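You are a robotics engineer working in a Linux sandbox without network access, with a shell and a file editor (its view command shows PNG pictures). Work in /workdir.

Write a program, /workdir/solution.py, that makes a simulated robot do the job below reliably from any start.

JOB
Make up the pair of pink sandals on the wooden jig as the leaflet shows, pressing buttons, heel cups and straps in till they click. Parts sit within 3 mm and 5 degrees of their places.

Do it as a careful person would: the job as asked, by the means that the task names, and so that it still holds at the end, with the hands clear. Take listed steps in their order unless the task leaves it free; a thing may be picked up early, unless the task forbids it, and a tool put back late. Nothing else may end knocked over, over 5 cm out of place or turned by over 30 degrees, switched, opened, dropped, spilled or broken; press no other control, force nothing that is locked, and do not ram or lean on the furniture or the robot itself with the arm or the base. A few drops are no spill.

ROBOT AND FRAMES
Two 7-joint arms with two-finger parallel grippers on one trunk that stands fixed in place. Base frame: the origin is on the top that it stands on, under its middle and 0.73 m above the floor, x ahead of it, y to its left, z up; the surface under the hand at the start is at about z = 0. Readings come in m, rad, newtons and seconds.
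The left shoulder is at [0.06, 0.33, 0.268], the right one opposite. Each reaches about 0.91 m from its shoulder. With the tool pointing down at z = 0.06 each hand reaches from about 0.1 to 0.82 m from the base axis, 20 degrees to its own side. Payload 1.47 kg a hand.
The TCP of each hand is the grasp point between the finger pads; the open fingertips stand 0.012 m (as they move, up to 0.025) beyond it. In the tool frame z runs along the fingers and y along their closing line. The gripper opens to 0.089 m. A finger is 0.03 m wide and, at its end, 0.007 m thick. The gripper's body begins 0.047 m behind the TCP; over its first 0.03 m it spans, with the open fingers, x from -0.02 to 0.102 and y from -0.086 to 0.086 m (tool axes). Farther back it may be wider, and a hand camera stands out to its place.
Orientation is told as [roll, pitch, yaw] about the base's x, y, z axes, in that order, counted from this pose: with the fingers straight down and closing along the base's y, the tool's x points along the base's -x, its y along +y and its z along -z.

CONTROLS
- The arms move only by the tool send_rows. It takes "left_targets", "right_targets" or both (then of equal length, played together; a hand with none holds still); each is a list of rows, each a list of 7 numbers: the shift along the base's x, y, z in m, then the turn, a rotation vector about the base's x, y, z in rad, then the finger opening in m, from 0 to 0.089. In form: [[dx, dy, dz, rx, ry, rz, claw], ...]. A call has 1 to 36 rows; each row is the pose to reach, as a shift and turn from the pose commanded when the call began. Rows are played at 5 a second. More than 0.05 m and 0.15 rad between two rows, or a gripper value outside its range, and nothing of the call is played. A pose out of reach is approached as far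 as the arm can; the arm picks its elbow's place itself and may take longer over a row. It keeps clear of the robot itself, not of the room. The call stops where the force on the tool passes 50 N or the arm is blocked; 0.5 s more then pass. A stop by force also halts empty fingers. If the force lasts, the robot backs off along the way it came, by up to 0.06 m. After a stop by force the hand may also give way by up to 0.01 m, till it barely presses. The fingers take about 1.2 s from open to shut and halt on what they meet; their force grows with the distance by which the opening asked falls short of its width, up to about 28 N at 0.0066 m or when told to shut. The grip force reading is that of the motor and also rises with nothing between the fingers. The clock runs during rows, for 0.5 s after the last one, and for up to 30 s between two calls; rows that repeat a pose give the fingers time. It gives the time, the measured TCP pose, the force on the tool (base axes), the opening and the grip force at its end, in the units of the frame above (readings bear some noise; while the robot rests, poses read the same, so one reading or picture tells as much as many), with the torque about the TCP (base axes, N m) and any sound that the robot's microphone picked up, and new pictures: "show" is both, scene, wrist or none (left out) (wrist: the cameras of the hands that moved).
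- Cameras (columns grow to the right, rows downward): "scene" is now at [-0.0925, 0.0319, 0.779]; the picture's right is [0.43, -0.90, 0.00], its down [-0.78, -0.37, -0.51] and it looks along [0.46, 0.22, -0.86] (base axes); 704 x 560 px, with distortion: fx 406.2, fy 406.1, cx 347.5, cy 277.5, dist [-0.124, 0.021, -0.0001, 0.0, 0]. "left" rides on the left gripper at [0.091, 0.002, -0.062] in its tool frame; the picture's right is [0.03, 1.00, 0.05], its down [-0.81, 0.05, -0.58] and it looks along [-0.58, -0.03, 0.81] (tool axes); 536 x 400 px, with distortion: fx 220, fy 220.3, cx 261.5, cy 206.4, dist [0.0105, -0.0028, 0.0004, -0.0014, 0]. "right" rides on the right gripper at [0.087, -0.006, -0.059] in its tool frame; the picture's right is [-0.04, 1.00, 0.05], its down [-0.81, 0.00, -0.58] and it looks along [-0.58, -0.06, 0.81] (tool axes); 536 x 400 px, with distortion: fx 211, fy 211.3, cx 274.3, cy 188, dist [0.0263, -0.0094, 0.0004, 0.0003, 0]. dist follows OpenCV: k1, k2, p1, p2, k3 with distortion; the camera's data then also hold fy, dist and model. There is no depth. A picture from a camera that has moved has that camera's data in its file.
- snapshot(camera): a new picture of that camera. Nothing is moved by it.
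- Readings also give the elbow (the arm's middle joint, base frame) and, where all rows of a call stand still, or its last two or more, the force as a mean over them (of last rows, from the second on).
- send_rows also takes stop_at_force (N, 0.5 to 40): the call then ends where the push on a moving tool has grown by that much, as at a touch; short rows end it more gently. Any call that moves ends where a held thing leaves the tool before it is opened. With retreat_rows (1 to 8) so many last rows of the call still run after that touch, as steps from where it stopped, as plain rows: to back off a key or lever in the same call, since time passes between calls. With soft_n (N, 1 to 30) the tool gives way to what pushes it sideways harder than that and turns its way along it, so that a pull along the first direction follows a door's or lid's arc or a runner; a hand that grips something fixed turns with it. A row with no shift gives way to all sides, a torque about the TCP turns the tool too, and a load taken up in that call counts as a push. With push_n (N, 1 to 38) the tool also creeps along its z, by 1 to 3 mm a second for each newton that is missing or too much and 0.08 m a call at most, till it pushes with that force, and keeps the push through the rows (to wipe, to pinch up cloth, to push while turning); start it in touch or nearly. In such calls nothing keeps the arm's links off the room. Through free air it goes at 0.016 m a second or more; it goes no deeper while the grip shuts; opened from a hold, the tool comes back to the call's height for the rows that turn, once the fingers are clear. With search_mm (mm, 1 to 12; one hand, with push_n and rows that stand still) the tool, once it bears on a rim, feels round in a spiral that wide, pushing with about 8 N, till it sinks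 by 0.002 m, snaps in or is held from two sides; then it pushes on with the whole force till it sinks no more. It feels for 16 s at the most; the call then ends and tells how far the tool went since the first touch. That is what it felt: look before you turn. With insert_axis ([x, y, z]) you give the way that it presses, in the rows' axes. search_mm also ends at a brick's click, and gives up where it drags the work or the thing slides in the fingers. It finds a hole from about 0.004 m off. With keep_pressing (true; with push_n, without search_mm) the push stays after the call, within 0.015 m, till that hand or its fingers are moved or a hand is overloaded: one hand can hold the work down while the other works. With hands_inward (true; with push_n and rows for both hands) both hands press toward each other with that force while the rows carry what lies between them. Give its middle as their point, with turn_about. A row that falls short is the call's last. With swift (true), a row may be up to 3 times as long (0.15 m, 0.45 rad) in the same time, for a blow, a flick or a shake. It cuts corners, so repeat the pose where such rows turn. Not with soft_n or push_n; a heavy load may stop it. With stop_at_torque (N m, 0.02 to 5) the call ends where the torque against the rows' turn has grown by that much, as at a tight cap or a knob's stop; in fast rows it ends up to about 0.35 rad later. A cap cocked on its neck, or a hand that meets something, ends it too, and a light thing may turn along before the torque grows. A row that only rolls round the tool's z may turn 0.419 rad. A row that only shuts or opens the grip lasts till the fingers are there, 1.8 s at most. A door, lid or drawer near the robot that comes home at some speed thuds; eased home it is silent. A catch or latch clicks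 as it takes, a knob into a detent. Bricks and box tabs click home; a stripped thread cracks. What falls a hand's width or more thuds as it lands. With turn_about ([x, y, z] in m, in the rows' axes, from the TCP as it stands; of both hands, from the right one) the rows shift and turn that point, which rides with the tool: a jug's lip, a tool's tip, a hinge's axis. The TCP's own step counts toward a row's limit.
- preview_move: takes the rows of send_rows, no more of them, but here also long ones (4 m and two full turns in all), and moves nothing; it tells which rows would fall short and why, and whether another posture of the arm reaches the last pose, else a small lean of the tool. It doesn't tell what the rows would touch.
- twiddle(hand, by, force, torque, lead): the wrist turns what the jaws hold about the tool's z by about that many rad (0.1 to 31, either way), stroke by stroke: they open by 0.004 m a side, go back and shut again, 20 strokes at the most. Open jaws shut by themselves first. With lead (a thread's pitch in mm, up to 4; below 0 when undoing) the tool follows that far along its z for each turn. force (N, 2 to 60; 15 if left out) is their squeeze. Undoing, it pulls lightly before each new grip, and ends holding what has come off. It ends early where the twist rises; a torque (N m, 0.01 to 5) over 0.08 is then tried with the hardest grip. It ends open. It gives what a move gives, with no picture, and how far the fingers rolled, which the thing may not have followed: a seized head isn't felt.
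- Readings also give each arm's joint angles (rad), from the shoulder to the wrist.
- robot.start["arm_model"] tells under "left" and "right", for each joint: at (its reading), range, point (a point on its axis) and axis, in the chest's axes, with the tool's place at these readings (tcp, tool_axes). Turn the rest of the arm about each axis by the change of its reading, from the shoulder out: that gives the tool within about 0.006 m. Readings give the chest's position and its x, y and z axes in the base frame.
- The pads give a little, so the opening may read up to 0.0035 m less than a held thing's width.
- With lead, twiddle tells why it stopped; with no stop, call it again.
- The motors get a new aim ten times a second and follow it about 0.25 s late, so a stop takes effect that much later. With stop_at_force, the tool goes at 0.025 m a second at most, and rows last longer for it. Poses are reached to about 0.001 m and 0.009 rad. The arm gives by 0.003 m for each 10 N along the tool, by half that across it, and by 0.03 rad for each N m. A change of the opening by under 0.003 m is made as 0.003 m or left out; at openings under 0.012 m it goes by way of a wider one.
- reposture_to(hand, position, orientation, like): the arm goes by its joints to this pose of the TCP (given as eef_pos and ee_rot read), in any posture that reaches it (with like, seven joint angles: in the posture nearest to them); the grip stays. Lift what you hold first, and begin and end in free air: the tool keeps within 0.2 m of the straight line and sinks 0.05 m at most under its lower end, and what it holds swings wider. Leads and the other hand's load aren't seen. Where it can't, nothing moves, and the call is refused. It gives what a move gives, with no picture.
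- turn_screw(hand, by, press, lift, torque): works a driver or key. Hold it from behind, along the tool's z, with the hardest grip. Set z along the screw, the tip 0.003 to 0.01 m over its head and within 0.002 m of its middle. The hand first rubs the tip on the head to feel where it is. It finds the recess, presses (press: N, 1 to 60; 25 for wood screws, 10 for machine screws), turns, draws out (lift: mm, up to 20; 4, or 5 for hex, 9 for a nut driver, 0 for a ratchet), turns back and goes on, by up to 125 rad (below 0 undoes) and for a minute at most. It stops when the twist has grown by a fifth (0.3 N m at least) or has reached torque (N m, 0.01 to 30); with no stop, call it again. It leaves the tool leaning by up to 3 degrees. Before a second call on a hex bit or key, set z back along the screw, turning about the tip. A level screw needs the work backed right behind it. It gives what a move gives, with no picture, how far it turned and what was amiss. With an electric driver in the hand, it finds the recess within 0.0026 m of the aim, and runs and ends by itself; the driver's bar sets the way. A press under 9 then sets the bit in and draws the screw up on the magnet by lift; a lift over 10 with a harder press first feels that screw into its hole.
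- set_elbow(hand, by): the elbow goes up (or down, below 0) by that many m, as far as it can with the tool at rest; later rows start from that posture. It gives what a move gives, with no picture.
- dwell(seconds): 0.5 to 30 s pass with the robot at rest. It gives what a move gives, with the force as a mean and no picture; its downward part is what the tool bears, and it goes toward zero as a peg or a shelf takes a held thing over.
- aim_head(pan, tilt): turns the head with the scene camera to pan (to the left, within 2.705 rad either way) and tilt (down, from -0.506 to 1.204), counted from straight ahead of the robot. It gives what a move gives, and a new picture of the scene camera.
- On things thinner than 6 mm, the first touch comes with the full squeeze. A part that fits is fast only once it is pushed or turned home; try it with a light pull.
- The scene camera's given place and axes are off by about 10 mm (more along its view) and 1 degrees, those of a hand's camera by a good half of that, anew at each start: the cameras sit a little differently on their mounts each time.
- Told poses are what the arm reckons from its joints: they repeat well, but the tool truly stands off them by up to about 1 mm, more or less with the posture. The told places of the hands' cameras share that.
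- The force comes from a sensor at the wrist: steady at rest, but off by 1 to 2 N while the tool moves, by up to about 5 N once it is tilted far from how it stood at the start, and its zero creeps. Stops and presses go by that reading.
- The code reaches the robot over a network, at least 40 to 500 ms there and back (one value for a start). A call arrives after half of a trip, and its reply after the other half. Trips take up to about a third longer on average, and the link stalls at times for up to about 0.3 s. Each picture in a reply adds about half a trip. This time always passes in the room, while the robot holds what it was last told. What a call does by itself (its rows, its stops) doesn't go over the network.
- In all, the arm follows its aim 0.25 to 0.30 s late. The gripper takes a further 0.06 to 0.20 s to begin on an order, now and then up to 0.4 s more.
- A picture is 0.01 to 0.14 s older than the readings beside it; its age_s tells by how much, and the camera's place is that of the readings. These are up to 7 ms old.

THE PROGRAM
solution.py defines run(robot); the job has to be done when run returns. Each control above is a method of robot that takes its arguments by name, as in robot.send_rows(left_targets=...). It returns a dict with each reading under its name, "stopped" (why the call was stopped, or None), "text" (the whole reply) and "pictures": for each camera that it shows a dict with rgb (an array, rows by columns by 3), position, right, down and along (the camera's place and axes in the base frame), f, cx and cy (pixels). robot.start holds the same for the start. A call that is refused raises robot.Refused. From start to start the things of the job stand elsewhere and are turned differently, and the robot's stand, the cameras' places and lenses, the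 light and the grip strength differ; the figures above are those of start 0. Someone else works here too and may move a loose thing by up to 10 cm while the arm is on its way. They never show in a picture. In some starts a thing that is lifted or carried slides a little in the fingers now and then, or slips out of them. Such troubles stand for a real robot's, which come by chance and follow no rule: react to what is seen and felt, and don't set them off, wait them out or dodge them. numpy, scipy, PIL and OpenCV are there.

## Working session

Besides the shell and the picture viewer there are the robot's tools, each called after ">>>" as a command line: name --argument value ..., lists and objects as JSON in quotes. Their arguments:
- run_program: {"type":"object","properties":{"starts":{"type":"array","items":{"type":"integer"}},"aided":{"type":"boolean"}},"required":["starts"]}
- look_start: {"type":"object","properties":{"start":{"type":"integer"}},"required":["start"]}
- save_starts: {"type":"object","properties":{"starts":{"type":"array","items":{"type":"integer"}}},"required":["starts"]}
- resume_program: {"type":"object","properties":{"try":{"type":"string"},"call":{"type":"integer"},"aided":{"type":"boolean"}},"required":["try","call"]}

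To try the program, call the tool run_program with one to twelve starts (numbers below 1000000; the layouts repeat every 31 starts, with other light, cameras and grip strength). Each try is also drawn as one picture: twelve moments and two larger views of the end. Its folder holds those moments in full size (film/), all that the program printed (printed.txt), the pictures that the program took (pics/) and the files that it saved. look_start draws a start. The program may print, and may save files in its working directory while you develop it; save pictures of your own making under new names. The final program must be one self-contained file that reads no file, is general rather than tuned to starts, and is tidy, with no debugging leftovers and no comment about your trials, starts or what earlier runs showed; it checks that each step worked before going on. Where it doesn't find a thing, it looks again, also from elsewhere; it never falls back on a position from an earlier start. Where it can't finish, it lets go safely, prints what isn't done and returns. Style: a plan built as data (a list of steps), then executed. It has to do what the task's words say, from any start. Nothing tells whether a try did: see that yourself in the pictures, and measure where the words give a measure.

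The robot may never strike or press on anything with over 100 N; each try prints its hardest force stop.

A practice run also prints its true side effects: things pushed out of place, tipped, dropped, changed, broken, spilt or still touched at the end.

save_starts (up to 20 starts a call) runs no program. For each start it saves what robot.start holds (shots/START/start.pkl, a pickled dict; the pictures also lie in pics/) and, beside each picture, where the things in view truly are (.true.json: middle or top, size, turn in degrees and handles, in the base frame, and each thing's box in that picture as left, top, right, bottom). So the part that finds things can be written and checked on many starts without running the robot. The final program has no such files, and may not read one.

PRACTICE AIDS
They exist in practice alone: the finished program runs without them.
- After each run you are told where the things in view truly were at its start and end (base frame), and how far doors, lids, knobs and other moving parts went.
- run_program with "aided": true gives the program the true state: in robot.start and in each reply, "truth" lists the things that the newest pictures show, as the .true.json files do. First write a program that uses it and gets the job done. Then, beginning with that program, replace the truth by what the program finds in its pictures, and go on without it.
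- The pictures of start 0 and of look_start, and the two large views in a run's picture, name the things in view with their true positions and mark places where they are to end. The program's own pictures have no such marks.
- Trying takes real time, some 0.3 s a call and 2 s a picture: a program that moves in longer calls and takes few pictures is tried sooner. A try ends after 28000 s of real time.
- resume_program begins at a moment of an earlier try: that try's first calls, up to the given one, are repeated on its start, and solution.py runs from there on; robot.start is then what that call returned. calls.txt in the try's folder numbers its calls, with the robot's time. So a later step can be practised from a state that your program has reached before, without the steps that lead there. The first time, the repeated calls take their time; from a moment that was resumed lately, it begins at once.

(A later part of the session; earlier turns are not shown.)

```bash
cd /workdir && cmp solution.py final_063.py && echo same && wc -l src/* && grep -n "def travel" -A75 src/70_work.py
```

```text
same
    88 src/00_head.py
    69 src/10_mesh.py
   136 src/11_shapes.py
   268 src/20_arm.py
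   175 src/25_view.py
   131 src/30_fit.py
   285 src/40_find.py
   143 src/50_bench.py
   245 src/60_plan.py
   479 src/70_work.py
    53 src/90_run.py
  2072 total
119:    def travel(self, arm, goal):
120-        """Brings a hand to the goal; where that takes another posture, the arm changes it high over the bench."""
121-        joints = arm.posture(goal)
122-        if joints is None:
123-            raise Setback(f"a pose is beyond the {arm.name} arm's reach")
124-        if not self.follow(arm, goal, joints):
125-            here, there = (arm.aloft(pose, CRUISING_HEIGHT + 0.02) for pose in (arm.pose, goal))
126-            posture = arm.solve(there, joints)
127-            if posture is None or not self.follow(arm, here, arm.solve(here, arm.joints)):
128-                raise Setback(f"the {arm.name} arm finds no way up")
129-            arm.swing(there, posture)
130-            if not self.follow(arm, goal, joints):
131-                raise Setback(f"the {arm.name} arm finds no way down")
132-
133-    def park(self, arm):
134-        """Takes a hand up and aside, but no farther from the jig than the other hand needs."""
135-        side = np.sign(arm.shoulder[1])
136-        aside = 0.75 - side * (arm.shoulder - self.bench.jig.middle)[1] if self.bench else 0
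137-        roll = (bearing(-arm.pose[:3, 0]) - bearing(arm.pose[:3, 3] - arm.shoulder)) / DEG % 360
138-        heading = side * np.interp(aside, (0, 0.26), (0, 45))
139-        self.travel(arm, arm.lookout(heading, 0.36, np.clip(roll, 50, 310), 0, CRUISING_HEIGHT))
140-
141-    def go(self, arm, goal, claw=None):
142-        """Brings a hand to the goal, with the other out of the way; fingers close before the way and open after it."""
143-        if self.busy is not arm:
144-            self.park(self.arms[arm is self.arms[0]])
145-            self.busy = arm
146-        if claw is not None and claw < arm.claw:
147-            arm.move(claw=claw)
148-        self.travel(arm, goal)
149-        if claw is not None and claw > arm.claw:
150-            arm.move(claw=claw)
151-
152-    def look_at(self, place, distance, count):
153-        """Pictures of a place from different sides."""
154-        relief, hand, options, views = Relief(self.bench), np.vstack(hand_points(WIDE_OPEN)), [], []
155-        for arm, yaw, lean in itertools.product(self.arms, np.arange(0, 360, 30) * DEG, np.array([35, 15, -10]) * DEG):
156-            tool = arm.facing(place, distance, yaw, lean)
157-            eye = apply(tool, arm.mount[:3, 3])
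158-            clear = relief.sunk(apply(tool, hand), WIDE) < -0.02 and arm.intrusion(apply(tool, hand)) < -0.04
159-            if clear and arm.strain(tool) < 0.55 and relief.sunk(np.linspace(eye, place, 30)[:20], NEAR) < 0:
160-                options.append((arm, tool, unit(eye - place)))
161-        while options and len(views) < count:
162-            efforts = [arm.strain(tool) + 0.3 * norm(gap(tool, arm.pose)) + 0.7 * (arm is not self.busy) + tool[2, 2]
163-                       for arm, tool, _ in options]
164-            arm, tool, side = options.pop(np.argmin(efforts))
165-            try:
166-                self.go(arm, tool)
167-            except Setback:
168-                continue
169-            arm.move(claw=WIDE_OPEN)
170-            views.append(arm.look())
171-            options = [option for option in options if option[2] @ side < np.cos(30 * DEG)]
172-        return views
173-
174-    def survey(self):
175-        """Looks over the whole bench, calibrates the cameras and takes stock."""
176-        views, aside = [], (0, 12, -12)[self.surveys % 3]
177-        self.surveys += 1
178-        for arm in self.arms[::-1]:
179-            for heading, *rest in LOOKOUTS[arm.name]:
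180-                self.go(arm, arm.lookout(heading + aside, *rest, CRUISING_HEIGHT))
181-                arm.move(claw=WIDE_OPEN)
182-                views.append(arm.look())
183-        self.take_in(views)
184-        places = [part.middle for part in self.bench.parts if part.kind in UPPERS or part.score < 0.65]
185-        places = np.array(places + [self.bench.jig.middle])
186-        while len(places):
187-            near = norm(places - places[places[:, 1].argmax()], axis=1) < 0.16
188-            views += self.look_at(places[near].mean(0), 0.23, 2)
189-            places = places[~near]
190-        self.take_in(views)
191-
192-    def take_in(self, views):
193-        spots = calibrate(self.arms, views)
194-        fitted = [part for part in self.bench.parts if part.seat] if self.bench else []
```

```bash
cd /workdir && cat src/60_plan.py
```

```text
# ---------------------------------------------------------------- choosing grips

# Where a part can be pinched, in mm: the middle between the fingers, their closing line, the width between
# them, the half length and height of the patch that they bear on, and how far aside of it they may be set.
# Only the first pinch of a kind holds it well enough to fit it; the others serve to move or turn it.
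Pinch = namedtuple("Pinch", "middle closing width patch asides", defaults=[(0,)])


def sole_pinches(kind, side):
    """Across the waist, the ball or the heel, by the faces at either rim, and by a dowel."""
    half = THICKNESS[kind] / 2
    pinches = [Pinch((x, y * side, half), rot(Z * side * yaw * DEG) @ Y, width, (14, half))
               for x, y, yaw, width in ((-23, 2.6, 2.7, 54.8), (36, 0, 0, 70.4), (-45, 1.5, 3, 54.3))]
    pinches += [Pinch((-58, 0.9 * side, half), Y, 54.2, (6, half), (-13, -9, 9, 13))]
    pinches += [Pinch((-6, y * side, half), Z, 2 * half, (9, 14)) for y in (21.5, -15)]
    x, y = DOWELS[1]
    return pinches + [Pinch((x, y * side, 23), closing, 6.1, (4, 11)) for closing in (X, Y) if kind == "outsole"]


PINCHES = {key: sole_pinches(*key) for key in itertools.product(SOLES, SIDES)}
ASIDES = 0, -6, 6, -12, 12
PINCHES["button", 0] = [Pinch((0, 0, 4), Y, 23, (4, 4), ASIDES)]
PINCHES["heel cup", 0] = [
    Pinch((10, 0, 11), Y, 45.2, (12, 10), ASIDES),
    *(Pinch((13, CUP_RADIUS * side, 12), Y, 4, (11, 10)) for side in SIDES),
    *(Pinch((3.7, 3.5 * side, 10), rot(Z * side * 43.6 * DEG) @ X, 56, (5, 9)) for side in SIDES)]
PINCHES["buckle strap", 0] = [
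    Pinch((0, 0, 6), Y, 45.5, (9.5, 5.5), ASIDES),
    *(Pinch((0, 17 * side, 20), X, 19, (4, 12)) for side in SIDES),
    *(Pinch((0, 20.7 * side, 3), Y, 4.4, (9.5, 7), (-6, 6)) for side in SIDES),
    *(Pinch((0, -6 * side, 18.5), rot(X * side * -31 * DEG) @ Z, 60.7, (5, 6)) for side in SIDES)]
PINCHES["flower strap", 0] = [
    Pinch((0, 0, 5), Y, 61.2, (9.5, 4.5), ASIDES),
    *(Pinch((0, 26 * side, 12), X, 19, (4, 8)) for side in SIDES),
    *(Pinch((0, 28.5 * side, 1), Y, 4.4, (9.5, 5), (-9, 9)) for side in SIDES),
    Pinch((0, 0, 26.4), Z, 14.3, (15, 9.5))]
CLEARANCE, HOVER = 1.4 * MM, 0.06
TIPS = 0.8 * X, -0.8 * X, 0.95 * Y, -0.95 * Y  # leans from which a sole that is let go falls flat

Transfer = namedtuple("Transfer", "arm pose grip width target final cost")
Stroke = namedtuple("Stroke", "arm first last cost")


def twins(part, pose, fineness=1):
    """The poses in which a part looks as it does in this one."""
    count = {"button": 24 * fineness, **dict.fromkeys(STRAPS, 2)}.get(part.kind, 1)
    first = bearing(pose[2]) if part.kind == "button" else 0
    return [pose @ frame(axes=rot(Z * (first + k * 2 * np.pi / count))) for k in range(count)]


@functools.cache
class Grips:
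    """Every way to hold a kind of part: the tool's pose in the part's frame, and what speaks against it."""

    def __init__(self, kind, side, scale):
        rows = [(*row, number == 0) for number, pinch in enumerate(PINCHES[kind, side])
                for row in self.variants(SHAPES[kind, side], scale, pinch, 3.5 if number == 0 else 2)]
        self.poses, self.widths, self.costs, self.firm = map(np.array, zip(*rows))
        self.costs += (0.5 + 0.7 * (kind not in SOLES)) * ~self.firm + 0.4 * (self.widths < 0.01) * (kind in SOLES)
        hands = {width: hand_points(width) for width in set(self.widths)}
        self.fingers, self.bodies = (np.array([apply(pose, hands[width][k]) for pose, width, *_ in rows])
                                     for k in (0, 1))

    @staticmethod
    def variants(shape, scale, pinch, fineness):
        """The pose, width and cost of the pinch at each angle and depth at which the fingers miss the rest."""
        width, middle = pinch.width * scale, np.array(pinch.middle) * scale
        patch = np.array([(x * pinch.patch[0], 0, z * pinch.patch[1])
                          for x in np.linspace(-1, 1, 9) for z in np.linspace(-1, 1, 9)]) * scale
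        coming = X if pinch.closing[2] > 0.5 else Z
        for angle, flip in itertools.product(np.arange(-180, 180, 15) * DEG, (0, np.pi)):
            turn = rot(Y * angle) @ rot(Z * flip)
            axes = np.c_[np.cross(coming, pinch.closing), pinch.closing, -coming] @ turn
            x, _, z = (patch @ turn).T
            across, out, along = ((shape.skin / MM * scale - middle) @ axes).T
            depths = np.arange(z.max() - 2, z.min() + 2, -max(1.2, z.max() / fineness))
            for depth, aside in itertools.product(depths, pinch.asides):
                share = np.mean(((15.5 - abs(x - aside)).clip(0, 1)) * (depth + 0.5 - z).clip(0, 1))
                sweep = width / 2 + PLAY / MM + np.interp(depth - along, (0, 18, 30, 41), (9, 11, 18, 29))
                front = np.where(abs(out) > width / 2 + 1.2, depth + 1, depth - 55)  # of the fingers, or of the palm
                if share > 0.2 and not ((abs(across - aside) < 16.5) & (along < front) & (abs(out) < sweep)).any():
                    pose = frame((middle + axes @ (aside, 0, depth)) * MM, axes) @ frame(-Z * fingertip(width * MM))
                    yield pose, width * MM, 1 + 1.5 * (1 - share) ** 2 + 0.01 * abs(aside)


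class Planner:
    """Finds the safest chain of transfers that brings a part from where it lies to its seat."""

    def __init__(self, bench, arms, part, mishaps):
        self.bench, self.arms, self.part, self.mishaps = bench, arms, part, mishaps
        self.relief, self.grips = Relief(bench, part), Grips(part.kind, part.side, part.scale)

    def hardship(self, tools, bodies):
        """For each arm, what speaks against each of these tool poses; bodies are the points of the hand in them."""
        cost = 0.4 * np.arccos(-tools[:, 2, 2].clip(-1, 1)) ** 2
        cost += np.interp(self.relief.sunk(bodies, NEAR), (-0.02, -0.006), (0, 0.3), right=np.inf)
        cost += np.interp(self.relief.sunk(bodies, WIDE), (-0.01, 0.02), (0, 0.5))
        return np.array([np.interp(arm.intrusion(bodies + Z * HOVER / 2), (-0.07, -0.011), (0, 0.8), right=np.inf)
                         + cost + arm.strain(tools) + self.distrust(arm, tools) for arm in self.arms])

    def distrust(self, arm, tools):
        """A cost for those tool poses that are close to ones in which the arm has failed."""
        failed = np.reshape([tool for hand, tool in self.mishaps if hand is arm], (-1, 1, 4, 4))
        near = norm((tools - failed)[..., :3, 3], axis=2) < 0.04
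        alike = near & ((tools * failed)[..., :3, :3].sum((2, 3)) > 2.85)
        return 0.25 * near.sum(0) + 0.6 * alike.sum(0) ** 2

    def costs(self, pose, bare=False):
        """The cost of each arm and grip with the part at this pose, and how much too low the fingers would be."""
        tools = pose @ self.grips.poses
        costs, low = np.full((len(self.arms), len(tools)), np.inf, np.float32), np.zeros(len(tools), np.float32)
        chosen = np.flatnonzero(tools[:, 2, 2] < -np.cos(68 * DEG))
        if bare:
            deep = self.bench.table - pose[2, 3] - (self.grips.fingers[chosen] @ pose[2, :3]).min(1)
            close = deep
        else:
            fingers = apply(pose, self.grips.fingers[chosen])
            deep, close = self.relief.sunk(fingers, SNUG), self.relief.sunk(fingers, NEAR)
        low[chosen] = (deep + CLEARANCE).clip(0)
        bodies = apply(pose, self.grips.bodies[chosen]) + Z * low[chosen, None, None]
        costs[:, chosen] = self.hardship(tools[chosen], bodies)
        costs[:, chosen] += np.interp(close - low[chosen], (-CLEARANCE, 0.005), (0, 0.4))
        return costs, low

    def taking(self, pose):
        costs, low = self.costs(pose)
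        return costs + np.interp(low, (0, 0.1 * MM, 2 * MM), (0, 0.5, 3), right=np.inf)

    def fitting(self, pose):
        lean = np.arccos(-self.grips.poses[:, 2, 2].clip(-1, 1))
        return self.taking(pose) + np.where(self.grips.firm & (lean < 20 * DEG), 5 * lean, np.inf)

    def stages(self):
        """Poses in which the part could rest on the bare top."""
        poses, shape = [], self.part.shape
        spots = self.relief.free_spots(min(shape.radius + 0.005, 0.05), self.arms, 9)
        for spot, up, yaw in itertools.product(spots, RESTS[self.part.kind], np.arange(0, 360, 30) * DEG):
            turn = rot(Z * yaw) @ levelling(up)
            foot = np.r_[turn[:2] @ shape.middle, (shape.solid @ turn[2]).min()] * self.part.scale
            skin = apply(pose := frame(spot - foot, turn), shape.skin * self.part.scale)
            if self.relief.sunk(skin, NEAR) < MM and self.arms[0].intrusion(skin) < -0.04:
                poses.append(pose)
        return poses

    def awkwardness(self, arm, tool):
        """What the arm's real posture adds to the cost of a tool pose."""
        joints = arm.posture(tool)
        if joints is None or arm.posture(raised(tool, HOVER)) is None:
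            return np.inf
        pivots = arm.chain(joints)[1]
        forearm = np.vstack(np.linspace(pivots[5], pivots[3], 7)[:, None] + 0.05 * np.array([X, Y, Z, -X, -Y, -Z]))
        return (np.interp(self.relief.sunk(forearm, WIDE), (-0.06, -0.015), (0, 0.6), right=np.inf)
                + np.interp(norm(forearm[:, :2], axis=1).min(), (0.04, 0.08), (0.6, 0), np.inf)
                + abs(joints[2]) + 0.1 * abs(joints[4]))

    def cheapest(self, poses, taking, putting, starts, seats):
        """The first transfer of the cheapest chain from one of the first poses to one of the last; or None."""
        weighed = np.zeros(taking.shape, bool)
        for _ in range(150):
            values = np.r_[np.full(len(poses) - seats, np.inf), np.zeros(seats)].astype(np.float32)
            for _ in range(4):
                onward = putting + values[:, None, None]
                totals = taking + (onward.min(0) + self.grips.costs).astype(np.float32)
                values[starts:-seats] = totals[starts:-seats].min((1, 2), initial=np.inf)
            state = totals[:starts].min((1, 2)).argmin()
            cost, ends = totals[state].min(), []
            if np.isinf(cost):
                break
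            while state < len(poses) - seats and len(ends) < 8:
                arm, grip = np.unravel_index(totals[state].argmin(), totals.shape[1:])
                ends += [(state, arm, grip), (onward[:, arm, grip].argmin(), arm, grip)]
                state = ends[-1][0]
            added = 0
            for state, arm, grip in [end for end in ends if not weighed[end]]:
                extra = self.awkwardness(self.arms[arm], poses[state] @ self.grips.poses[grip])
                alike = state, arm, (self.grips.poses * self.grips.poses[grip])[:, :3, :3].sum((1, 2)) > 2.99
                taking[alike], putting[alike], weighed[alike] = taking[alike] + extra, putting[alike] + extra, True
                added += extra
            if added < 0.25:
                (state, arm, grip), (target, *_) = ends[:2]
                return Transfer(self.arms[arm], poses[state], self.grips.poses[grip], self.grips.widths[grip],
                                poses[target], len(ends) == 2, cost + added)
        return None

    def transfer(self, seat):
        """The next transfer on the way to the seat's pose; or None."""
        starts, seats = twins(self.part, self.part.pose), twins(self.part, seat)
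        first, last = [self.taking(pose) for pose in starts], [self.fitting(pose) for pose in seats]
        costs = np.array(first + last, np.float32)
        direct = self.cheapest(starts + seats, costs, costs.copy(), len(starts), len(seats))
        if direct and direct.cost < 2.6:
            return direct
        stages = self.stages()
        staged = [self.costs(pose, bare=self.part.kind not in SOLES) for pose in stages]
        first, last = list(costs[:len(starts)]), list(costs[len(starts):])
        taking = first + [cost + np.where(low > 0, np.inf, 0) for cost, low in staged] + last
        putting = first + [cost + np.interp(low, (0, 0.014), (0, 3), right=np.inf) for cost, low in staged] + last
        return self.cheapest(starts + stages + seats, np.array(taking, np.float32), np.array(putting, np.float32),
                             len(starts), len(seats)) or direct or self.righting(stages)

    def righting(self, stages):
        """A transfer that leans an overturned sole on its edge, from where it falls onto a stage; or None."""
        leaning, solid = [], self.part.shape.solid * self.part.scale
        for turn in map(rot, TIPS):
            edge = solid[(solid @ turn[2]).argmin()]
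            leaning += [stage @ frame(edge - turn @ edge, turn) for stage in stages if stage[2, 2] > 0]
        if self.part.kind not in SOLES or not leaning:
            return None
        poses = [self.part.pose] + stages + leaning
        costs = np.array([self.taking(pose) for pose in poses], np.float32)
        transfer = self.cheapest(poses, costs, costs.copy(), 1, len(leaning))
        return transfer and transfer._replace(final=False)

    def strokes(self, way, length):
        """The strokes of the closed fingers that push the part so far this way, from behind or from its hollow."""
        part, (fingers, body) = self.part, hand_points(0)
        angles = np.array(list(itertools.product(range(0, 360, 20), (5, 20, 35, 50), range(0, 360, 45)))) * DEG
        turns = np.array([rot(Z * heading) @ rot(Y * lean) @ rot(Z * roll) @ DOWN for heading, lean, roll in angles])
        tools = np.array([frame(-turn @ fingers[(fingers @ turn[2]).argmin()], turn) for turn in turns])
        rear = ((part.middle - part.skin) @ way)[abs((part.middle - part.skin) @ np.cross(Z, way)) < 0.025].max()
        for back in (0, rear + 0.01, rear + 0.025):
            start = np.r_[part.middle[:2], part.skin[:, 2].min() + 2 * CLEARANCE] - back * way
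            poses = [frame(start + share * (back + length) * way) @ tools for share in (0, 0.5, 1)]
            tips, bodies = ([points @ turns.swapaxes(1, 2) + pose[:, None, :3, 3] for pose in poses]
                            for points in (fingers, body))
            aside = abs((poses[0] @ (0, 0, 0.02, 1))[:, :3] @ np.cross(Z, way) - part.middle @ np.cross(Z, way))
            costs = np.max(list(map(self.hardship, poses, bodies)), 0) + 3 * turns[:, 2, 2] + 40 * aside
            for arm, number in np.argwhere(np.isfinite(costs) & (self.relief.sunk(np.hstack(tips), SNUG) < 0)):
                yield Stroke(self.arms[arm], poses[0][number], poses[-1][number], costs[arm, number])

    def stroke(self):
        """The best stroke that slides the part to where it is easier to take, however it turns; or None."""
        part, whole, fingers, strokes = self.part, Relief(self.bench), hand_points(0)[0], []
        for heading, length in itertools.product(np.arange(0, 360, 30) * DEG, (0.03, 0.06)):
            way = rot(Z * heading) @ X
            if self.relief.sunk(np.vstack([part.skin + share * length * way for share in (0.5, 1)]), SNUG) < 0.005:
                onward = np.mean([min(self.taking(nudged(part.pose, np.r_[length * way, 0, 0, yaw])).min(), 4)
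                                  for yaw in (-0.6, 0, 0.6)])
                strokes += [stroke._replace(cost=stroke.cost + onward) for stroke in self.strokes(way, length)]
        strokes = (stroke for stroke in sorted(strokes, key=lambda stroke: stroke.cost)
                   if whole.sunk(apply(stroke.first, fingers), NEAR) < 0)
        return next((stroke for stroke in itertools.islice(strokes, 200)
                     if max(self.awkwardness(stroke.arm, tool) for tool in (stroke.first, stroke.last)) < 0.8), None)
```

```bash
cd /workdir && cat src/70_work.py
```

```text
# ---------------------------------------------------------------- getting about and looking

# Places of a hand from which the whole bench is seen: bearing from the arm's stand (degrees), distance
# from it (m), the hand's turn against that bearing and its lean (degrees).
LOOKOUTS = {"right": [(50, .38, 320, 15), (15, .32, 250, 30), (20, .34, 170, 25), (30, .38, 100, 30), (25, .3, 35, 15)],
            "left": [(45, .4, 325, 10), (15, .42, 320, 20), (-20, .42, 290, 5), (20, .42, 220, 30),
                     (45, .36, 160, 25), (35, .4, 100, 20), (30, .36, 40, 15)]}
CRUISING_HEIGHT = 0.32
SQUEEZES = {"outsole": 11 * MM, "footbed": 6 * MM}  # these soles are soft: a harder grip would narrow their holes
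# First guesses of how far a part has slid between the fingers, in mm along the tool's x and z.
SLIDES = (0, 0), (6, 0), (-6, 0), (12, 0), (-12, 0), (0, 5), (0, -5), (0, -10)


def cheapest_path(costs, first, last):
    """The cheapest chain of neighbouring cells from one cell of an array to another."""
    cells = np.argwhere(np.ones_like(costs))
    a, b = KDTree(cells).query_pairs(1.8, output_type="ndarray").T
    steps = norm(cells[a] - cells[b], axis=1) * (costs.flat[a] + costs.flat[b])
    first, *path = (np.ravel_multi_index(cell, costs.shape) for cell in (first, last))
    before = sparse.csgraph.dijkstra(sparse.csr_matrix((steps, (a, b)), (costs.size,) * 2), False, first, True)[1]
    while path[-1] != first:
        path.append(before[path[-1]])
    return tuple(cells[path[::-1]].T)


class Hold:
    """A part in the fingers; grip is the tool's pose in the part's frame."""

    def __init__(self, arm, part, width):
        self.arm, self.part, self.width = arm, part, width
        self.origin, self.losses, self.soft = part.pose, arm.losses, part.kind in SQUEEZES and width > 0.01
        self.grip = self.anchor = inv(part.pose) @ arm.pose

    @property
    def kept(self):
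        """Whether the fingers, as far as they can feel, still hold the part."""
        filled = self.soft or max(self.width - 5 * MM, 1.2 * MM) < self.arm.opening < self.width + 3 * MM
        return filled and self.arm.squeeze > 0.6 and self.arm.losses == self.losses

    def measure(self, view):
        """Finds in the hand's picture how the part sits in the fingers, where it may have slid."""
        def fit(grip, x, z, slack):
            guess = view.tool @ frame((x * MM, 0, z * MM)) @ inv(grip)
            return Fit([view], part.shape, guess, scale, (*slack, 0.02 * (part.kind != "button"), 0),
                       screens=[apply(view.tool, view.hand.points)[view.hand.faces]], axes=view.tool[:3, :3])

        part = self.part
        if not self.kept:
            raise Setback(f"the {part.kind} has left the fingers")
        free, view.free = view.free, view.filled  # the part shows in front of the fingers, too
        scale = part.scale * (1 - self.soft * (1 - self.arm.opening / self.width) * self.anchor[:3, 1] ** 2)
        steady = fit(self.anchor, 0, 0, (.0007, .001, .0004, .01, .015))
        slid = max((fit(self.grip, *slide, (.003, .001, .002, .02, .08)) for slide in SLIDES), key=lambda f: f.score)
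        skins = np.array([apply(pose, part.shape.skin * scale) for pose in (steady.pose, slid.pose)])
        pixels, way = (np.median(norm(after - before, axis=1)) for before, after in (view.project(skins), skins / MM))
        note("held", part.kind, steady.score, slid.score, gap(inv(view.tool) @ steady.pose, inv(self.anchor)) * 1000)
        across = pixels > 1.5 + 0.4 * way  # one picture can't tell a slide along its line of sight
        if across and slid.score > max(steady.score + 0.12, FAINT):
            note("! slid", part.kind, steady.score, slid.score, gap(inv(view.tool) @ slid.pose, inv(self.anchor)) * 1000)
            self.anchor, steady = inv(slid.pose) @ view.tool, slid
        self.grip, part.pose = inv(steady.pose) @ view.tool, steady.pose
        view.free = free * ~cover(view, [part])

    def overhang(self, relief, pose):
        """How far over this pose the part has to stay for the hand to keep off what lies under it."""
        fingers, body = (apply(pose @ self.grip, points) for points in hand_points(self.width))
        return max(relief.sunk(fingers, SNUG), relief.sunk(body, SNUG) + 4 * MM)


class Scout:
    """Takes the hands safely about the bench, and finds things on it."""

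    def __init__(self, robot):
        self.robot, self.arms = robot, [Arm(robot, name) for name in ("left", "right")]
        self.bench = self.hold = self.busy = None
        self.surveys = 0

    def route(self, arm, curve):
        """Legs along a curve of poses, drawn in and lifted as the things on the bench demand; or None."""
        if self.bench is None:
            curve[:, 2, 3] = curve[:, 2, 3].clip(CRUISING_HEIGHT - 0.01)
            return [curve]
        part, points = None, np.vstack(hand_points(max(arm.opening - 2 * PLAY, 0)))
        if self.hold:
            part = self.hold.part
            points = np.vstack([points, apply(inv(self.hold.grip), part.shape.skin[::5] * part.scale)])
        pulls, lifts = np.arange(-6, 16) * 0.016, np.arange(20) * 0.016
        poses = np.tile(curve[:, None, None], (1, len(pulls), len(lifts), 1, 1))
        inward = unit((arm.shoulder - poses[..., :3, 3] + 0.1 * poses[..., :3, 2]) * (1, 1, 0))
        poses[..., :3, 3] += inward * pulls[:, None, None] + Z * lifts[:, None]
        swept = points @ poses[:, :, 0, :3, :3].swapaxes(2, 3) + poses[:, :, :1, :3, 3]
        relief = Relief(self.bench, part)
        snug, near, wide = (relief.sunk(swept, margin)[..., None] - lifts for margin in MARGINS)
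        first, last = (0, 6, 0), (len(curve) - 1, 6, 0)
        struck = snug > np.clip(max(snug[first], snug[last]), 0, 0.03) + 2 * MM
        costs = np.interp(wide, (-0.035, -0.012, 0.02), (1, 4, 12)) + np.interp(near, (-0.008, 0, 0.1), (0, 100, 900))
        costs += np.interp(arm.intrusion(swept), (-0.05, -0.008, 0.01), (0, 3, 200))[..., None]
        costs += (4 * arm.strain(poses)).clip(0, 300) + 5000 * struck
        if self.hold:
            costs += 15 * self.bench.hazards[*np.moveaxis(self.bench.grid.cells(poses[..., :3, 3]), -1, 0)]
        path = cheapest_path(costs, first, last)
        if struck[path][np.argmin(struck[path]):].any():
            return None
        return np.split(poses[path], np.flatnonzero(wide[path][:-1] > -0.015) + 1)

    def follow(self, arm, goal, joints):
        """Takes a route to the goal that the arm can follow; tells whether there was one."""
        for _ in range(8 * (joints is not None)):
            arm.raise_elbow()
            routes = (self.route(arm, curve) for curve in arm.curves(goal, joints))
            routes = (legs for legs in routes if legs and (flipped(joints) or not arm.would_flip(legs)))
            if not (legs := next((legs for legs in routes if arm.can_follow(*legs)), None)):
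                break
            note("route", np.vstack(legs)[:, 2, 3].max(), self.hold and self.hold.part.kind, arm.sag(arm.joints))
            if arm.cruise(legs, 0.03 if self.hold else 0.045):
                return flipped(joints) or not flipped(arm.joints)
        return False

    def travel(self, arm, goal):
        """Brings a hand to the goal; where that takes another posture, the arm changes it high over the bench."""
        joints = arm.posture(goal)
        if joints is None:
            raise Setback(f"a pose is beyond the {arm.name} arm's reach")
        if not self.follow(arm, goal, joints):
            here, there = (arm.aloft(pose, CRUISING_HEIGHT + 0.02) for pose in (arm.pose, goal))
            posture = arm.solve(there, joints)
            if posture is None or not self.follow(arm, here, arm.solve(here, arm.joints)):
                raise Setback(f"the {arm.name} arm finds no way up")
            arm.swing(there, posture)
            if not self.follow(arm, goal, joints):
                raise Setback(f"the {arm.name} arm finds no way down")

    def park(self, arm):
        """Takes a hand up and aside, but no farther from the jig than the other hand needs."""
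        side = np.sign(arm.shoulder[1])
        aside = 0.75 - side * (arm.shoulder - self.bench.jig.middle)[1] if self.bench else 0
        roll = (bearing(-arm.pose[:3, 0]) - bearing(arm.pose[:3, 3] - arm.shoulder)) / DEG % 360
        heading = side * np.interp(aside, (0, 0.26), (0, 45))
        self.travel(arm, arm.lookout(heading, 0.36, np.clip(roll, 50, 310), 0, CRUISING_HEIGHT))

    def go(self, arm, goal, claw=None):
        """Brings a hand to the goal, with the other out of the way; fingers close before the way and open after it."""
        if self.busy is not arm:
            self.park(self.arms[arm is self.arms[0]])
            self.busy = arm
        if claw is not None and claw < arm.claw:
            arm.move(claw=claw)
        self.travel(arm, goal)
        if claw is not None and claw > arm.claw:
            arm.move(claw=claw)

    def look_at(self, place, distance, count):
        """Pictures of a place from different sides."""
        relief, hand, options, views = Relief(self.bench), np.vstack(hand_points(WIDE_OPEN)), [], []
        for arm, yaw, lean in itertools.product(self.arms, np.arange(0, 360, 30) * DEG, np.array([35, 15, -10]) * DEG):
            tool = arm.facing(place, distance, yaw, lean)
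            eye = apply(tool, arm.mount[:3, 3])
            clear = relief.sunk(apply(tool, hand), WIDE) < -0.02 and arm.intrusion(apply(tool, hand)) < -0.04
            if clear and arm.strain(tool) < 0.55 and relief.sunk(np.linspace(eye, place, 30)[:20], NEAR) < 0:
                options.append((arm, tool, unit(eye - place)))
        while options and len(views) < count:
            efforts = [arm.strain(tool) + 0.3 * norm(gap(tool, arm.pose)) + 0.7 * (arm is not self.busy) + tool[2, 2]
                       for arm, tool, _ in options]
            arm, tool, side = options.pop(np.argmin(efforts))
            try:
                self.go(arm, tool)
            except Setback:
                continue
            arm.move(claw=WIDE_OPEN)
            views.append(arm.look())
            options = [option for option in options if option[2] @ side < np.cos(30 * DEG)]
        return views

    def survey(self):
        """Looks over the whole bench, calibrates the cameras and takes stock."""
        views, aside = [], (0, 12, -12)[self.surveys % 3]
        self.surveys += 1
        for arm in self.arms[::-1]:
            for heading, *rest in LOOKOUTS[arm.name]:
                self.go(arm, arm.lookout(heading + aside, *rest, CRUISING_HEIGHT))
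                arm.move(claw=WIDE_OPEN)
                views.append(arm.look())
        self.take_in(views)
        places = [part.middle for part in self.bench.parts if part.kind in UPPERS or part.score < 0.65]
        places = np.array(places + [self.bench.jig.middle])
        while len(places):
            near = norm(places - places[places[:, 1].argmax()], axis=1) < 0.16
            views += self.look_at(places[near].mean(0), 0.23, 2)
            places = places[~near]
        self.take_in(views)

    def take_in(self, views):
        spots = calibrate(self.arms, views)
        fitted = [part for part in self.bench.parts if part.seat] if self.bench else []
        bench = Bench(self.bench.jig if fitted else find_jig(views, *WORK_AREA, spots), fitted)
        bench.take_stock(views, *(np.clip(bench.jig.middle[:2] + reach, *WORK_AREA) for reach in (-0.7, 0.7)))
        bench.chart(views, self.arms)
        self.bench = bench
        note("stock", bench.table, bench.scale * 175, bench.missing, [(p.kind, round(p.score, 2)) for p in bench.parts if p.score < .6])

    def seek(self, part):
        """Looks for a part that isn't where it was thought to be, first around that place."""
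        if part in self.bench.parts:
            self.bench.parts.remove(part)
        place, views = np.r_[part.middle[:2], self.bench.table + 0.015], []
        for distance, reach in ((0.22, 0.2), (0.34, 0.4)):
            views += self.look_at(place, distance, 3)
            if len(views) > 1:
                self.bench.take_stock(views, place[:2] - reach, place[:2] + reach)
            if (part.kind, part.side) not in self.bench.missing:
                return


# ---------------------------------------------------------------- the work

Seat = namedtuple("Seat", "kind sandal base place")  # the place is in mm, in the frame of the base

# How high over its seat, in mm, each kind of part first meets it.
LEADS = {"outsole": PIN_HEIGHT, "midsole": 28, "footbed": 15.3, "button": 6.5, **dict.fromkeys(UPPERS, TAB_DEPTH)}
# The offsets, in mm, at which a part is offered to its seat till it goes in.
FEELERS = (0, 0), (-1, 0), (1, 0), (0, -1), (0, 1), (-2.2, 0), (2.2, 0)
# How each snapping part is pressed: the fingers' opening and the spot between their tips, in mm.
PRESSES = {"button": (8.5, (0, 0, 9.6)), "heel cup": (34, (13, 0, 31.8)),
           **{kind: (7, (0, 0, strap["top"])) for kind, strap in STRAPS.items()}}


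class Maker(Scout):
    """Fits the parts."""

    def __init__(self, robot):
        super().__init__(robot)
        self.mishaps, self.strays, self.offers, self.silences = [], [], Counter(), Counter()

    def astray(self, part, news):
        """A setback after which the part has to be looked for."""
        self.strays.append(part)
        return Setback(f"the {part.kind} {news}")

    def base(self, seat):
        return next(part for part in self.bench.parts + [self.bench.jig]
                    if part.kind == seat.base and part.side in (0, seat.sandal))

    def pose_of(self, seat):
        return self.base(seat).pose @ frame(np.multiply(seat.place, (1, seat.sandal, 1)) * MM * self.bench.scale)

    def misfit(self, part, seat):
        """How far a part's farthest point is off the seat; sideways, where the jig leaves play, it counts half."""
        points = part.shape.solid * part.scale
        return min(norm((apply(pose, points) - apply(self.pose_of(seat), points)) * (.5, .5, 1), axis=1).max()
                   for pose in twins(part, part.pose, 15))

    def choose(self, seat):
        """A loose part for the seat: one that lies on the jig, or else the one farthest toward its side."""
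        for last in (False, True):
            loose = [part for part in self.bench.parts
                     if part.kind == seat.kind and part.side in (0, seat.sandal) and not part.seat]
            if loose:
                return max(loose, key=lambda part: (self.bench.on_jig(part), part.middle[1] * seat.sandal))
            if not last:
                self.survey()
        raise Setback(f"no loose {seat.kind} is to be seen")

    def place(self, seat):
        """Brings a part onto its seat."""
        part = self.choose(seat)
        for _ in range(5):
            if self.misfit(part, seat) < 3 * MM:
                part.seat = seat
                return
            planner = Planner(self.bench, self.arms, part, self.mishaps)
            transfer = planner.transfer(self.pose_of(seat))
            failures = sum(norm(tool[:3, 3] - part.middle) < 0.08 for _, tool in self.mishaps)
            if (not transfer or failures % 4 == 3) and (stroke := planner.stroke()):
                self.slide(part, stroke)
                raise self.astray(part, "had to be pushed into the open")
            if not transfer:
                raise self.astray(part, "leaves no room for a grip")
            note("transfer", part.kind, transfer.arm.name, transfer.final, transfer.cost, part.middle, transfer.target[:3, 3], transfer.width,
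                 np.arccos(-(transfer.pose @ transfer.grip)[2, 2]) / DEG, np.arccos(-(transfer.target @ transfer.grip)[2, 2] * .9999999) / DEG)
            self.mishaps.append((transfer.arm, transfer.pose @ transfer.grip))
            self.pick(part, transfer)
            self.mishaps.pop()
            if transfer.final:
                self.insert(seat, inv(self.pose_of(seat)) @ transfer.target)
                return
            self.set_down(transfer.target)
        raise Setback(f"the {part.kind} didn't come to lie as needed")

    def verify(self, arm, part, least, slack=1):
        """Checks in a new picture that the part is about where it is thought to be, and measures it."""
        if not self.bench.confirm([arm.look()], part, least, slack):
            raise self.astray(part, "wasn't where it was expected")

    def hover(self, arm, tool, width, part):
        """Checks the part from over a pose, with the fingers as far out of the picture as there is room for."""
        relief, goal = Relief(self.bench), raised(tool, HOVER)
        for claw in np.linspace(width + 0.03 if width > 0.021 else WIDE_OPEN, width + 2 * PLAY, 5).clip(0, WIDE_OPEN):
            hand = apply(goal, np.vstack(hand_points(claw)))
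            if relief.sunk(hand, NEAR) < 0 and arm.intrusion(hand) < -0.025:
                break
        self.go(arm, goal, claw)
        self.verify(arm, part, LIKELY)

    def slide(self, part, stroke):
        """Pushes the part gently over the bench with the closed fingers."""
        arm, first, last, _ = stroke
        self.mishaps.append((arm, first))
        self.hover(arm, first, 0, part)
        arm.move(claw=0)
        arm.move(first, last, pace=0.005, stop_at_force=5)
        note("! stroke", first[:3, 3], last[:3, 3], arm.pose[:3, 3], first[2, 2], arm.force)
        part.pose = nudged(part.pose, gap(arm.pose, first) * (.5, .5, 0, 0, 0, 0))
        arm.move(nudged(arm.pose, 0.1 * gap(first, arm.pose)), raised(arm.pose, HOVER), pace=0.01)

    def pick(self, part, transfer):
        arm, part.pose = transfer.arm, transfer.pose
        self.hover(arm, part.pose @ transfer.grip, transfer.width, part)
        arm.move(claw=transfer.width + 2 * PLAY)
        if not arm.can_follow(tool := part.pose @ transfer.grip):
            raise Setback(f"the {arm.name} arm can't get down to the {part.kind}")
        arm.move(raised(tool, HOVER), withdrawn(tool, 0.02), pace=0.02)
        arm.move(tool, pace=0.005, stop_at_force=6)
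        note("down", gap(arm.pose, tool) * 1000, arm.force)
        if norm(gap(arm.pose, tool)[:3]) > 3 * MM:
            raise self.astray(part, "or something beside it stopped the fingers")
        arm.move(claw=transfer.width - SQUEEZES.get(part.kind, 8 * MM))
        arm.move()
        note("grip", transfer.width * 1000, arm.opening * 1000, arm.force)
        self.hold = Hold(arm, part, transfer.width)
        if not self.hold.kept:
            raise Setback(f"the fingers didn't close on the {part.kind}")
        self.carry(raised(arm.pose, 0.012), pace=0.006)
        self.carry(raised(tool, 0.035))
        self.hold.measure(arm.look())

    def carry(self, *legs, pace=0.015):
        if not self.hold.arm.move(*legs, pace=pace):
            raise Setback(self.hold.arm.stopped)

    def release(self):
        """Opens the fingers, lifts them off and notes where the part was left."""
        hold, arm, self.hold = self.hold, self.hold.arm, None
        hold.part.pose = arm.pose @ inv(hold.grip)
        arm.move(arm.pose)
        arm.move(claw=hold.width + 2 * PLAY)
        arm.move(clear := withdrawn(arm.pose, 0.023), raised(clear, 0.027), pace=0.012, rest=1)

    def set_down(self, pose):
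        """Puts the held part down on the bare top in this pose."""
        hold, arm = self.hold, self.hold.arm
        self.go(arm, raised(pose @ hold.grip, 0.035))
        hold.measure(arm.look())
        tool, lowest = pose @ hold.grip, max(hold.overhang(Relief(self.bench, hold.part), pose), -2 * MM)
        self.carry(raised(tool, lowest + 0.009))
        arm.move(raised(tool, lowest), pace=0.0015, stop_at_force=3)
        note("set", lowest * 1000, gap(arm.pose, tool) * 1000, arm.force)
        self.release()
        hold.part.pose = pose
        self.verify(arm, hold.part, LIKELY)

    def over(self, seat, twist, height, aside=(0, 0)):
        """The tool's pose that holds the part over the seat; twist is the part's pose against the seat's own."""
        return raised(self.pose_of(seat) @ frame(np.r_[aside, 0] * MM) @ twist @ self.hold.grip, height)

    def sight(self, seat, twist):
        """Measures the seat past the held part; a sole hides it, so it is looked at from both sides."""
        hold, arm, base, views = self.hold, self.hold.arm, self.base(seat), []
        asides = [self.over(seat, twist, 0.06, (0, 80 * side * seat.sandal)) for side in SIDES]
        for tool in asides if seat.kind in SOLES else [self.over(seat, twist, 0.033)]:
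            if arm.posture(tool) is not None:
                self.go(arm, tool)
                views.append(arm.look())
                hold.measure(views[-1])
        bare = base.seat and not any(part.seat and self.base(part.seat) is base for part in self.bench.parts)
        if not self.bench.confirm(views, base, FAINT, 0.4) and bare:
            raise self.astray(base, "isn't to be seen on its seat")

    def offer(self, seat, twist, aside):
        """Lowers the held part toward the seat, a little aside of it; tells whether it went in."""
        hold, arm, part = self.hold, self.hold.arm, self.hold.part
        lead, sole = LEADS[part.kind] * MM * part.scale, part.kind in SOLES
        start = self.over(seat, twist, lead + 0.004)
        self.carry(at_height(start, max(arm.pose[2, 3], start[2, 3])), start)
        hold.measure(view := arm.look())
        if not sole:
            self.bench.confirm([view], self.base(seat), LIKELY, 0.2)
        lowest = max(-MM if sole else 1.5 * MM, hold.overhang(Relief(self.bench, part), self.pose_of(seat) @ twist))
        if lowest > lead - 3.5 * MM:
            raise Setback(f"the {part.kind} has slid too deep between the fingers")
        arm.settle(nudged(self.over(seat, twist, lead + 0.0025, aside), arm.yielding(-Z)))
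        feet, height = np.array([(x * MM * sole, 0, 0) for x, _ in DOWELS]), lead
        for _ in range(3):
            way = self.over(seat, twist, lowest)[2, 3] - arm.pose[2, 3]
            through = arm.move(arm.shifted(Z * way), pace=0.002, stop_at_force=4 if hold.soft else 7)
            if sole:
                hold.measure(arm.look())
            before, height = height, apply(inv(self.pose_of(seat)) @ arm.pose @ inv(hold.grip), feet)[:, 2].max()
            note("push", part.kind, lowest * 1000, height * 1000, gap(arm.pose, self.over(seat, twist, 0))[:3] * 1000, arm.force)
            if through or not lowest + 2.2 * MM < height < before - MM:
                break
        return height < max(lowest + 2.2 * MM, lead - 6 * MM) or not hold.kept

    def insert(self, seat, twist):
        """Sets the held part on the seat, and checks it there."""
        arm, part, clicks = self.hold.arm, self.hold.part, self.hold.arm.clicks
        self.sight(seat, twist)
        for number in range(len(FEELERS)):
            self.offers[seat] += number > 0
            aside = FEELERS[self.offers[seat] % len(FEELERS) if number else 0]
            if self.offer(seat, twist, aside) or arm.clicks > clicks:
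                break
            note("! miss", part.kind, aside)
        else:
            raise Setback(f"the {part.kind} didn't go onto its seat")
        self.release()
        part.clicked = arm.clicks > clicks
        if part.kind in SOLES:
            part.pose = nudged(part.pose, gap(self.pose_of(seat), part.pose) * (0, 0, 0, 1, 1, 0))
        self.verify(arm, part, FAINT, 3)
        note("seated", self.misfit(part, seat) * 1000, gap(part.pose, self.pose_of(seat) @ twist) * 1000)
        if self.misfit(part, seat) > (3 if part.kind in SOLES else 4.5) * MM:
            raise self.astray(part, "doesn't sit on its seat")
        part.seat = seat

    def touching(self, part, spot, opening):
        """An arm and a pose of its tool, as upright as it can reach, with the fingertips on a spot of the part."""
        tools = [pose @ frame(spot, rot(Z * yaw) @ rot(Y * lean * DEG) @ DOWN) @ frame(-Z * fingertip(opening))
                 for pose in twins(part, self.pose_of(part.seat)) for yaw in (0, np.pi) for lean in range(-12, 13, 4)]
        options = list(itertools.product(self.arms, tools))
        efforts = [norm(gap(tool, arm.pose)) + arm.strain(tool) + 2000 * tool[2, 2] for arm, tool in options]
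        for arm, tool in (options[number] for number in np.argsort(efforts)):
            if all(arm.posture(raised(tool, height)) is not None for height in (0.015, -0.005)):
                return arm, tool
        raise Setback(f"no hand gets onto the {part.kind}")

    def press(self, seat):
        """Presses the part on the seat with the fingertips, harder and harder, till it clicks."""
        part = self.bench.on(seat)
        opening, spot = (np.multiply(size, MM * part.scale) for size in PRESSES[seat.kind])
        arm, touch = self.touching(part, spot, opening)
        self.go(arm, raised(touch, 0.015), opening)
        arm.move(rest=2)
        arm.settle(raised(touch, 0.005))
        zero, clicks = arm.force[2], arm.clicks
        arm.dab(arm.shifted(Z * (touch[2, 3] + MM - arm.pose[2, 3]), 34))
        note("dab", arm.clicks - clicks)
        for force in (32, 38, 43):
            if arm.clicks == clicks:
                way = min(touch[2, 3] + MM - arm.pose[2, 3], 0) * (arm.force[2] - zero < 5)
                arm.move(arm.shifted(Z * way, max(force + zero - arm.force[2], 0)), pace=0.007)
                note("press", gap(arm.pose, touch)[:3] * 1000, arm.force - Z * zero)
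        self.silences[seat] += arm.clicks == clicks and arm.pose[2, 3] < touch[2, 3] + MM
        part.clicked = arm.clicks > clicks or self.silences[seat] > 2
        if not arm.move(raised(touch, 0.002), raised(touch, 0.02)):
            arm.move(raised(touch, 0.02))
        if not part.clicked:
            raise self.astray(part, "didn't click")
        part.pose = min(twins(part, self.pose_of(seat)), key=lambda pose: norm(pose - part.pose))

    def put_back(self):
        if self.hold and self.hold.kept:
            self.set_down(self.hold.origin)

    def let_go(self):
        """Frees the working hand, with anything that it still holds lowered till it touches."""
        arm = self.busy
        if self.hold:
            if self.hold.kept:
                arm.move(at_height(arm.pose, self.bench.table + 0.03), pace=0.004, stop_at_force=3)
            self.strays.append(self.hold.part)
            self.release()
        elif arm and arm.pose[2, 3] < 0.07:
            arm.move(raised(arm.pose, 0.05), pace=0.015)

    def seek_strays(self):
        while self.strays:
            self.seek(self.strays.pop())
```

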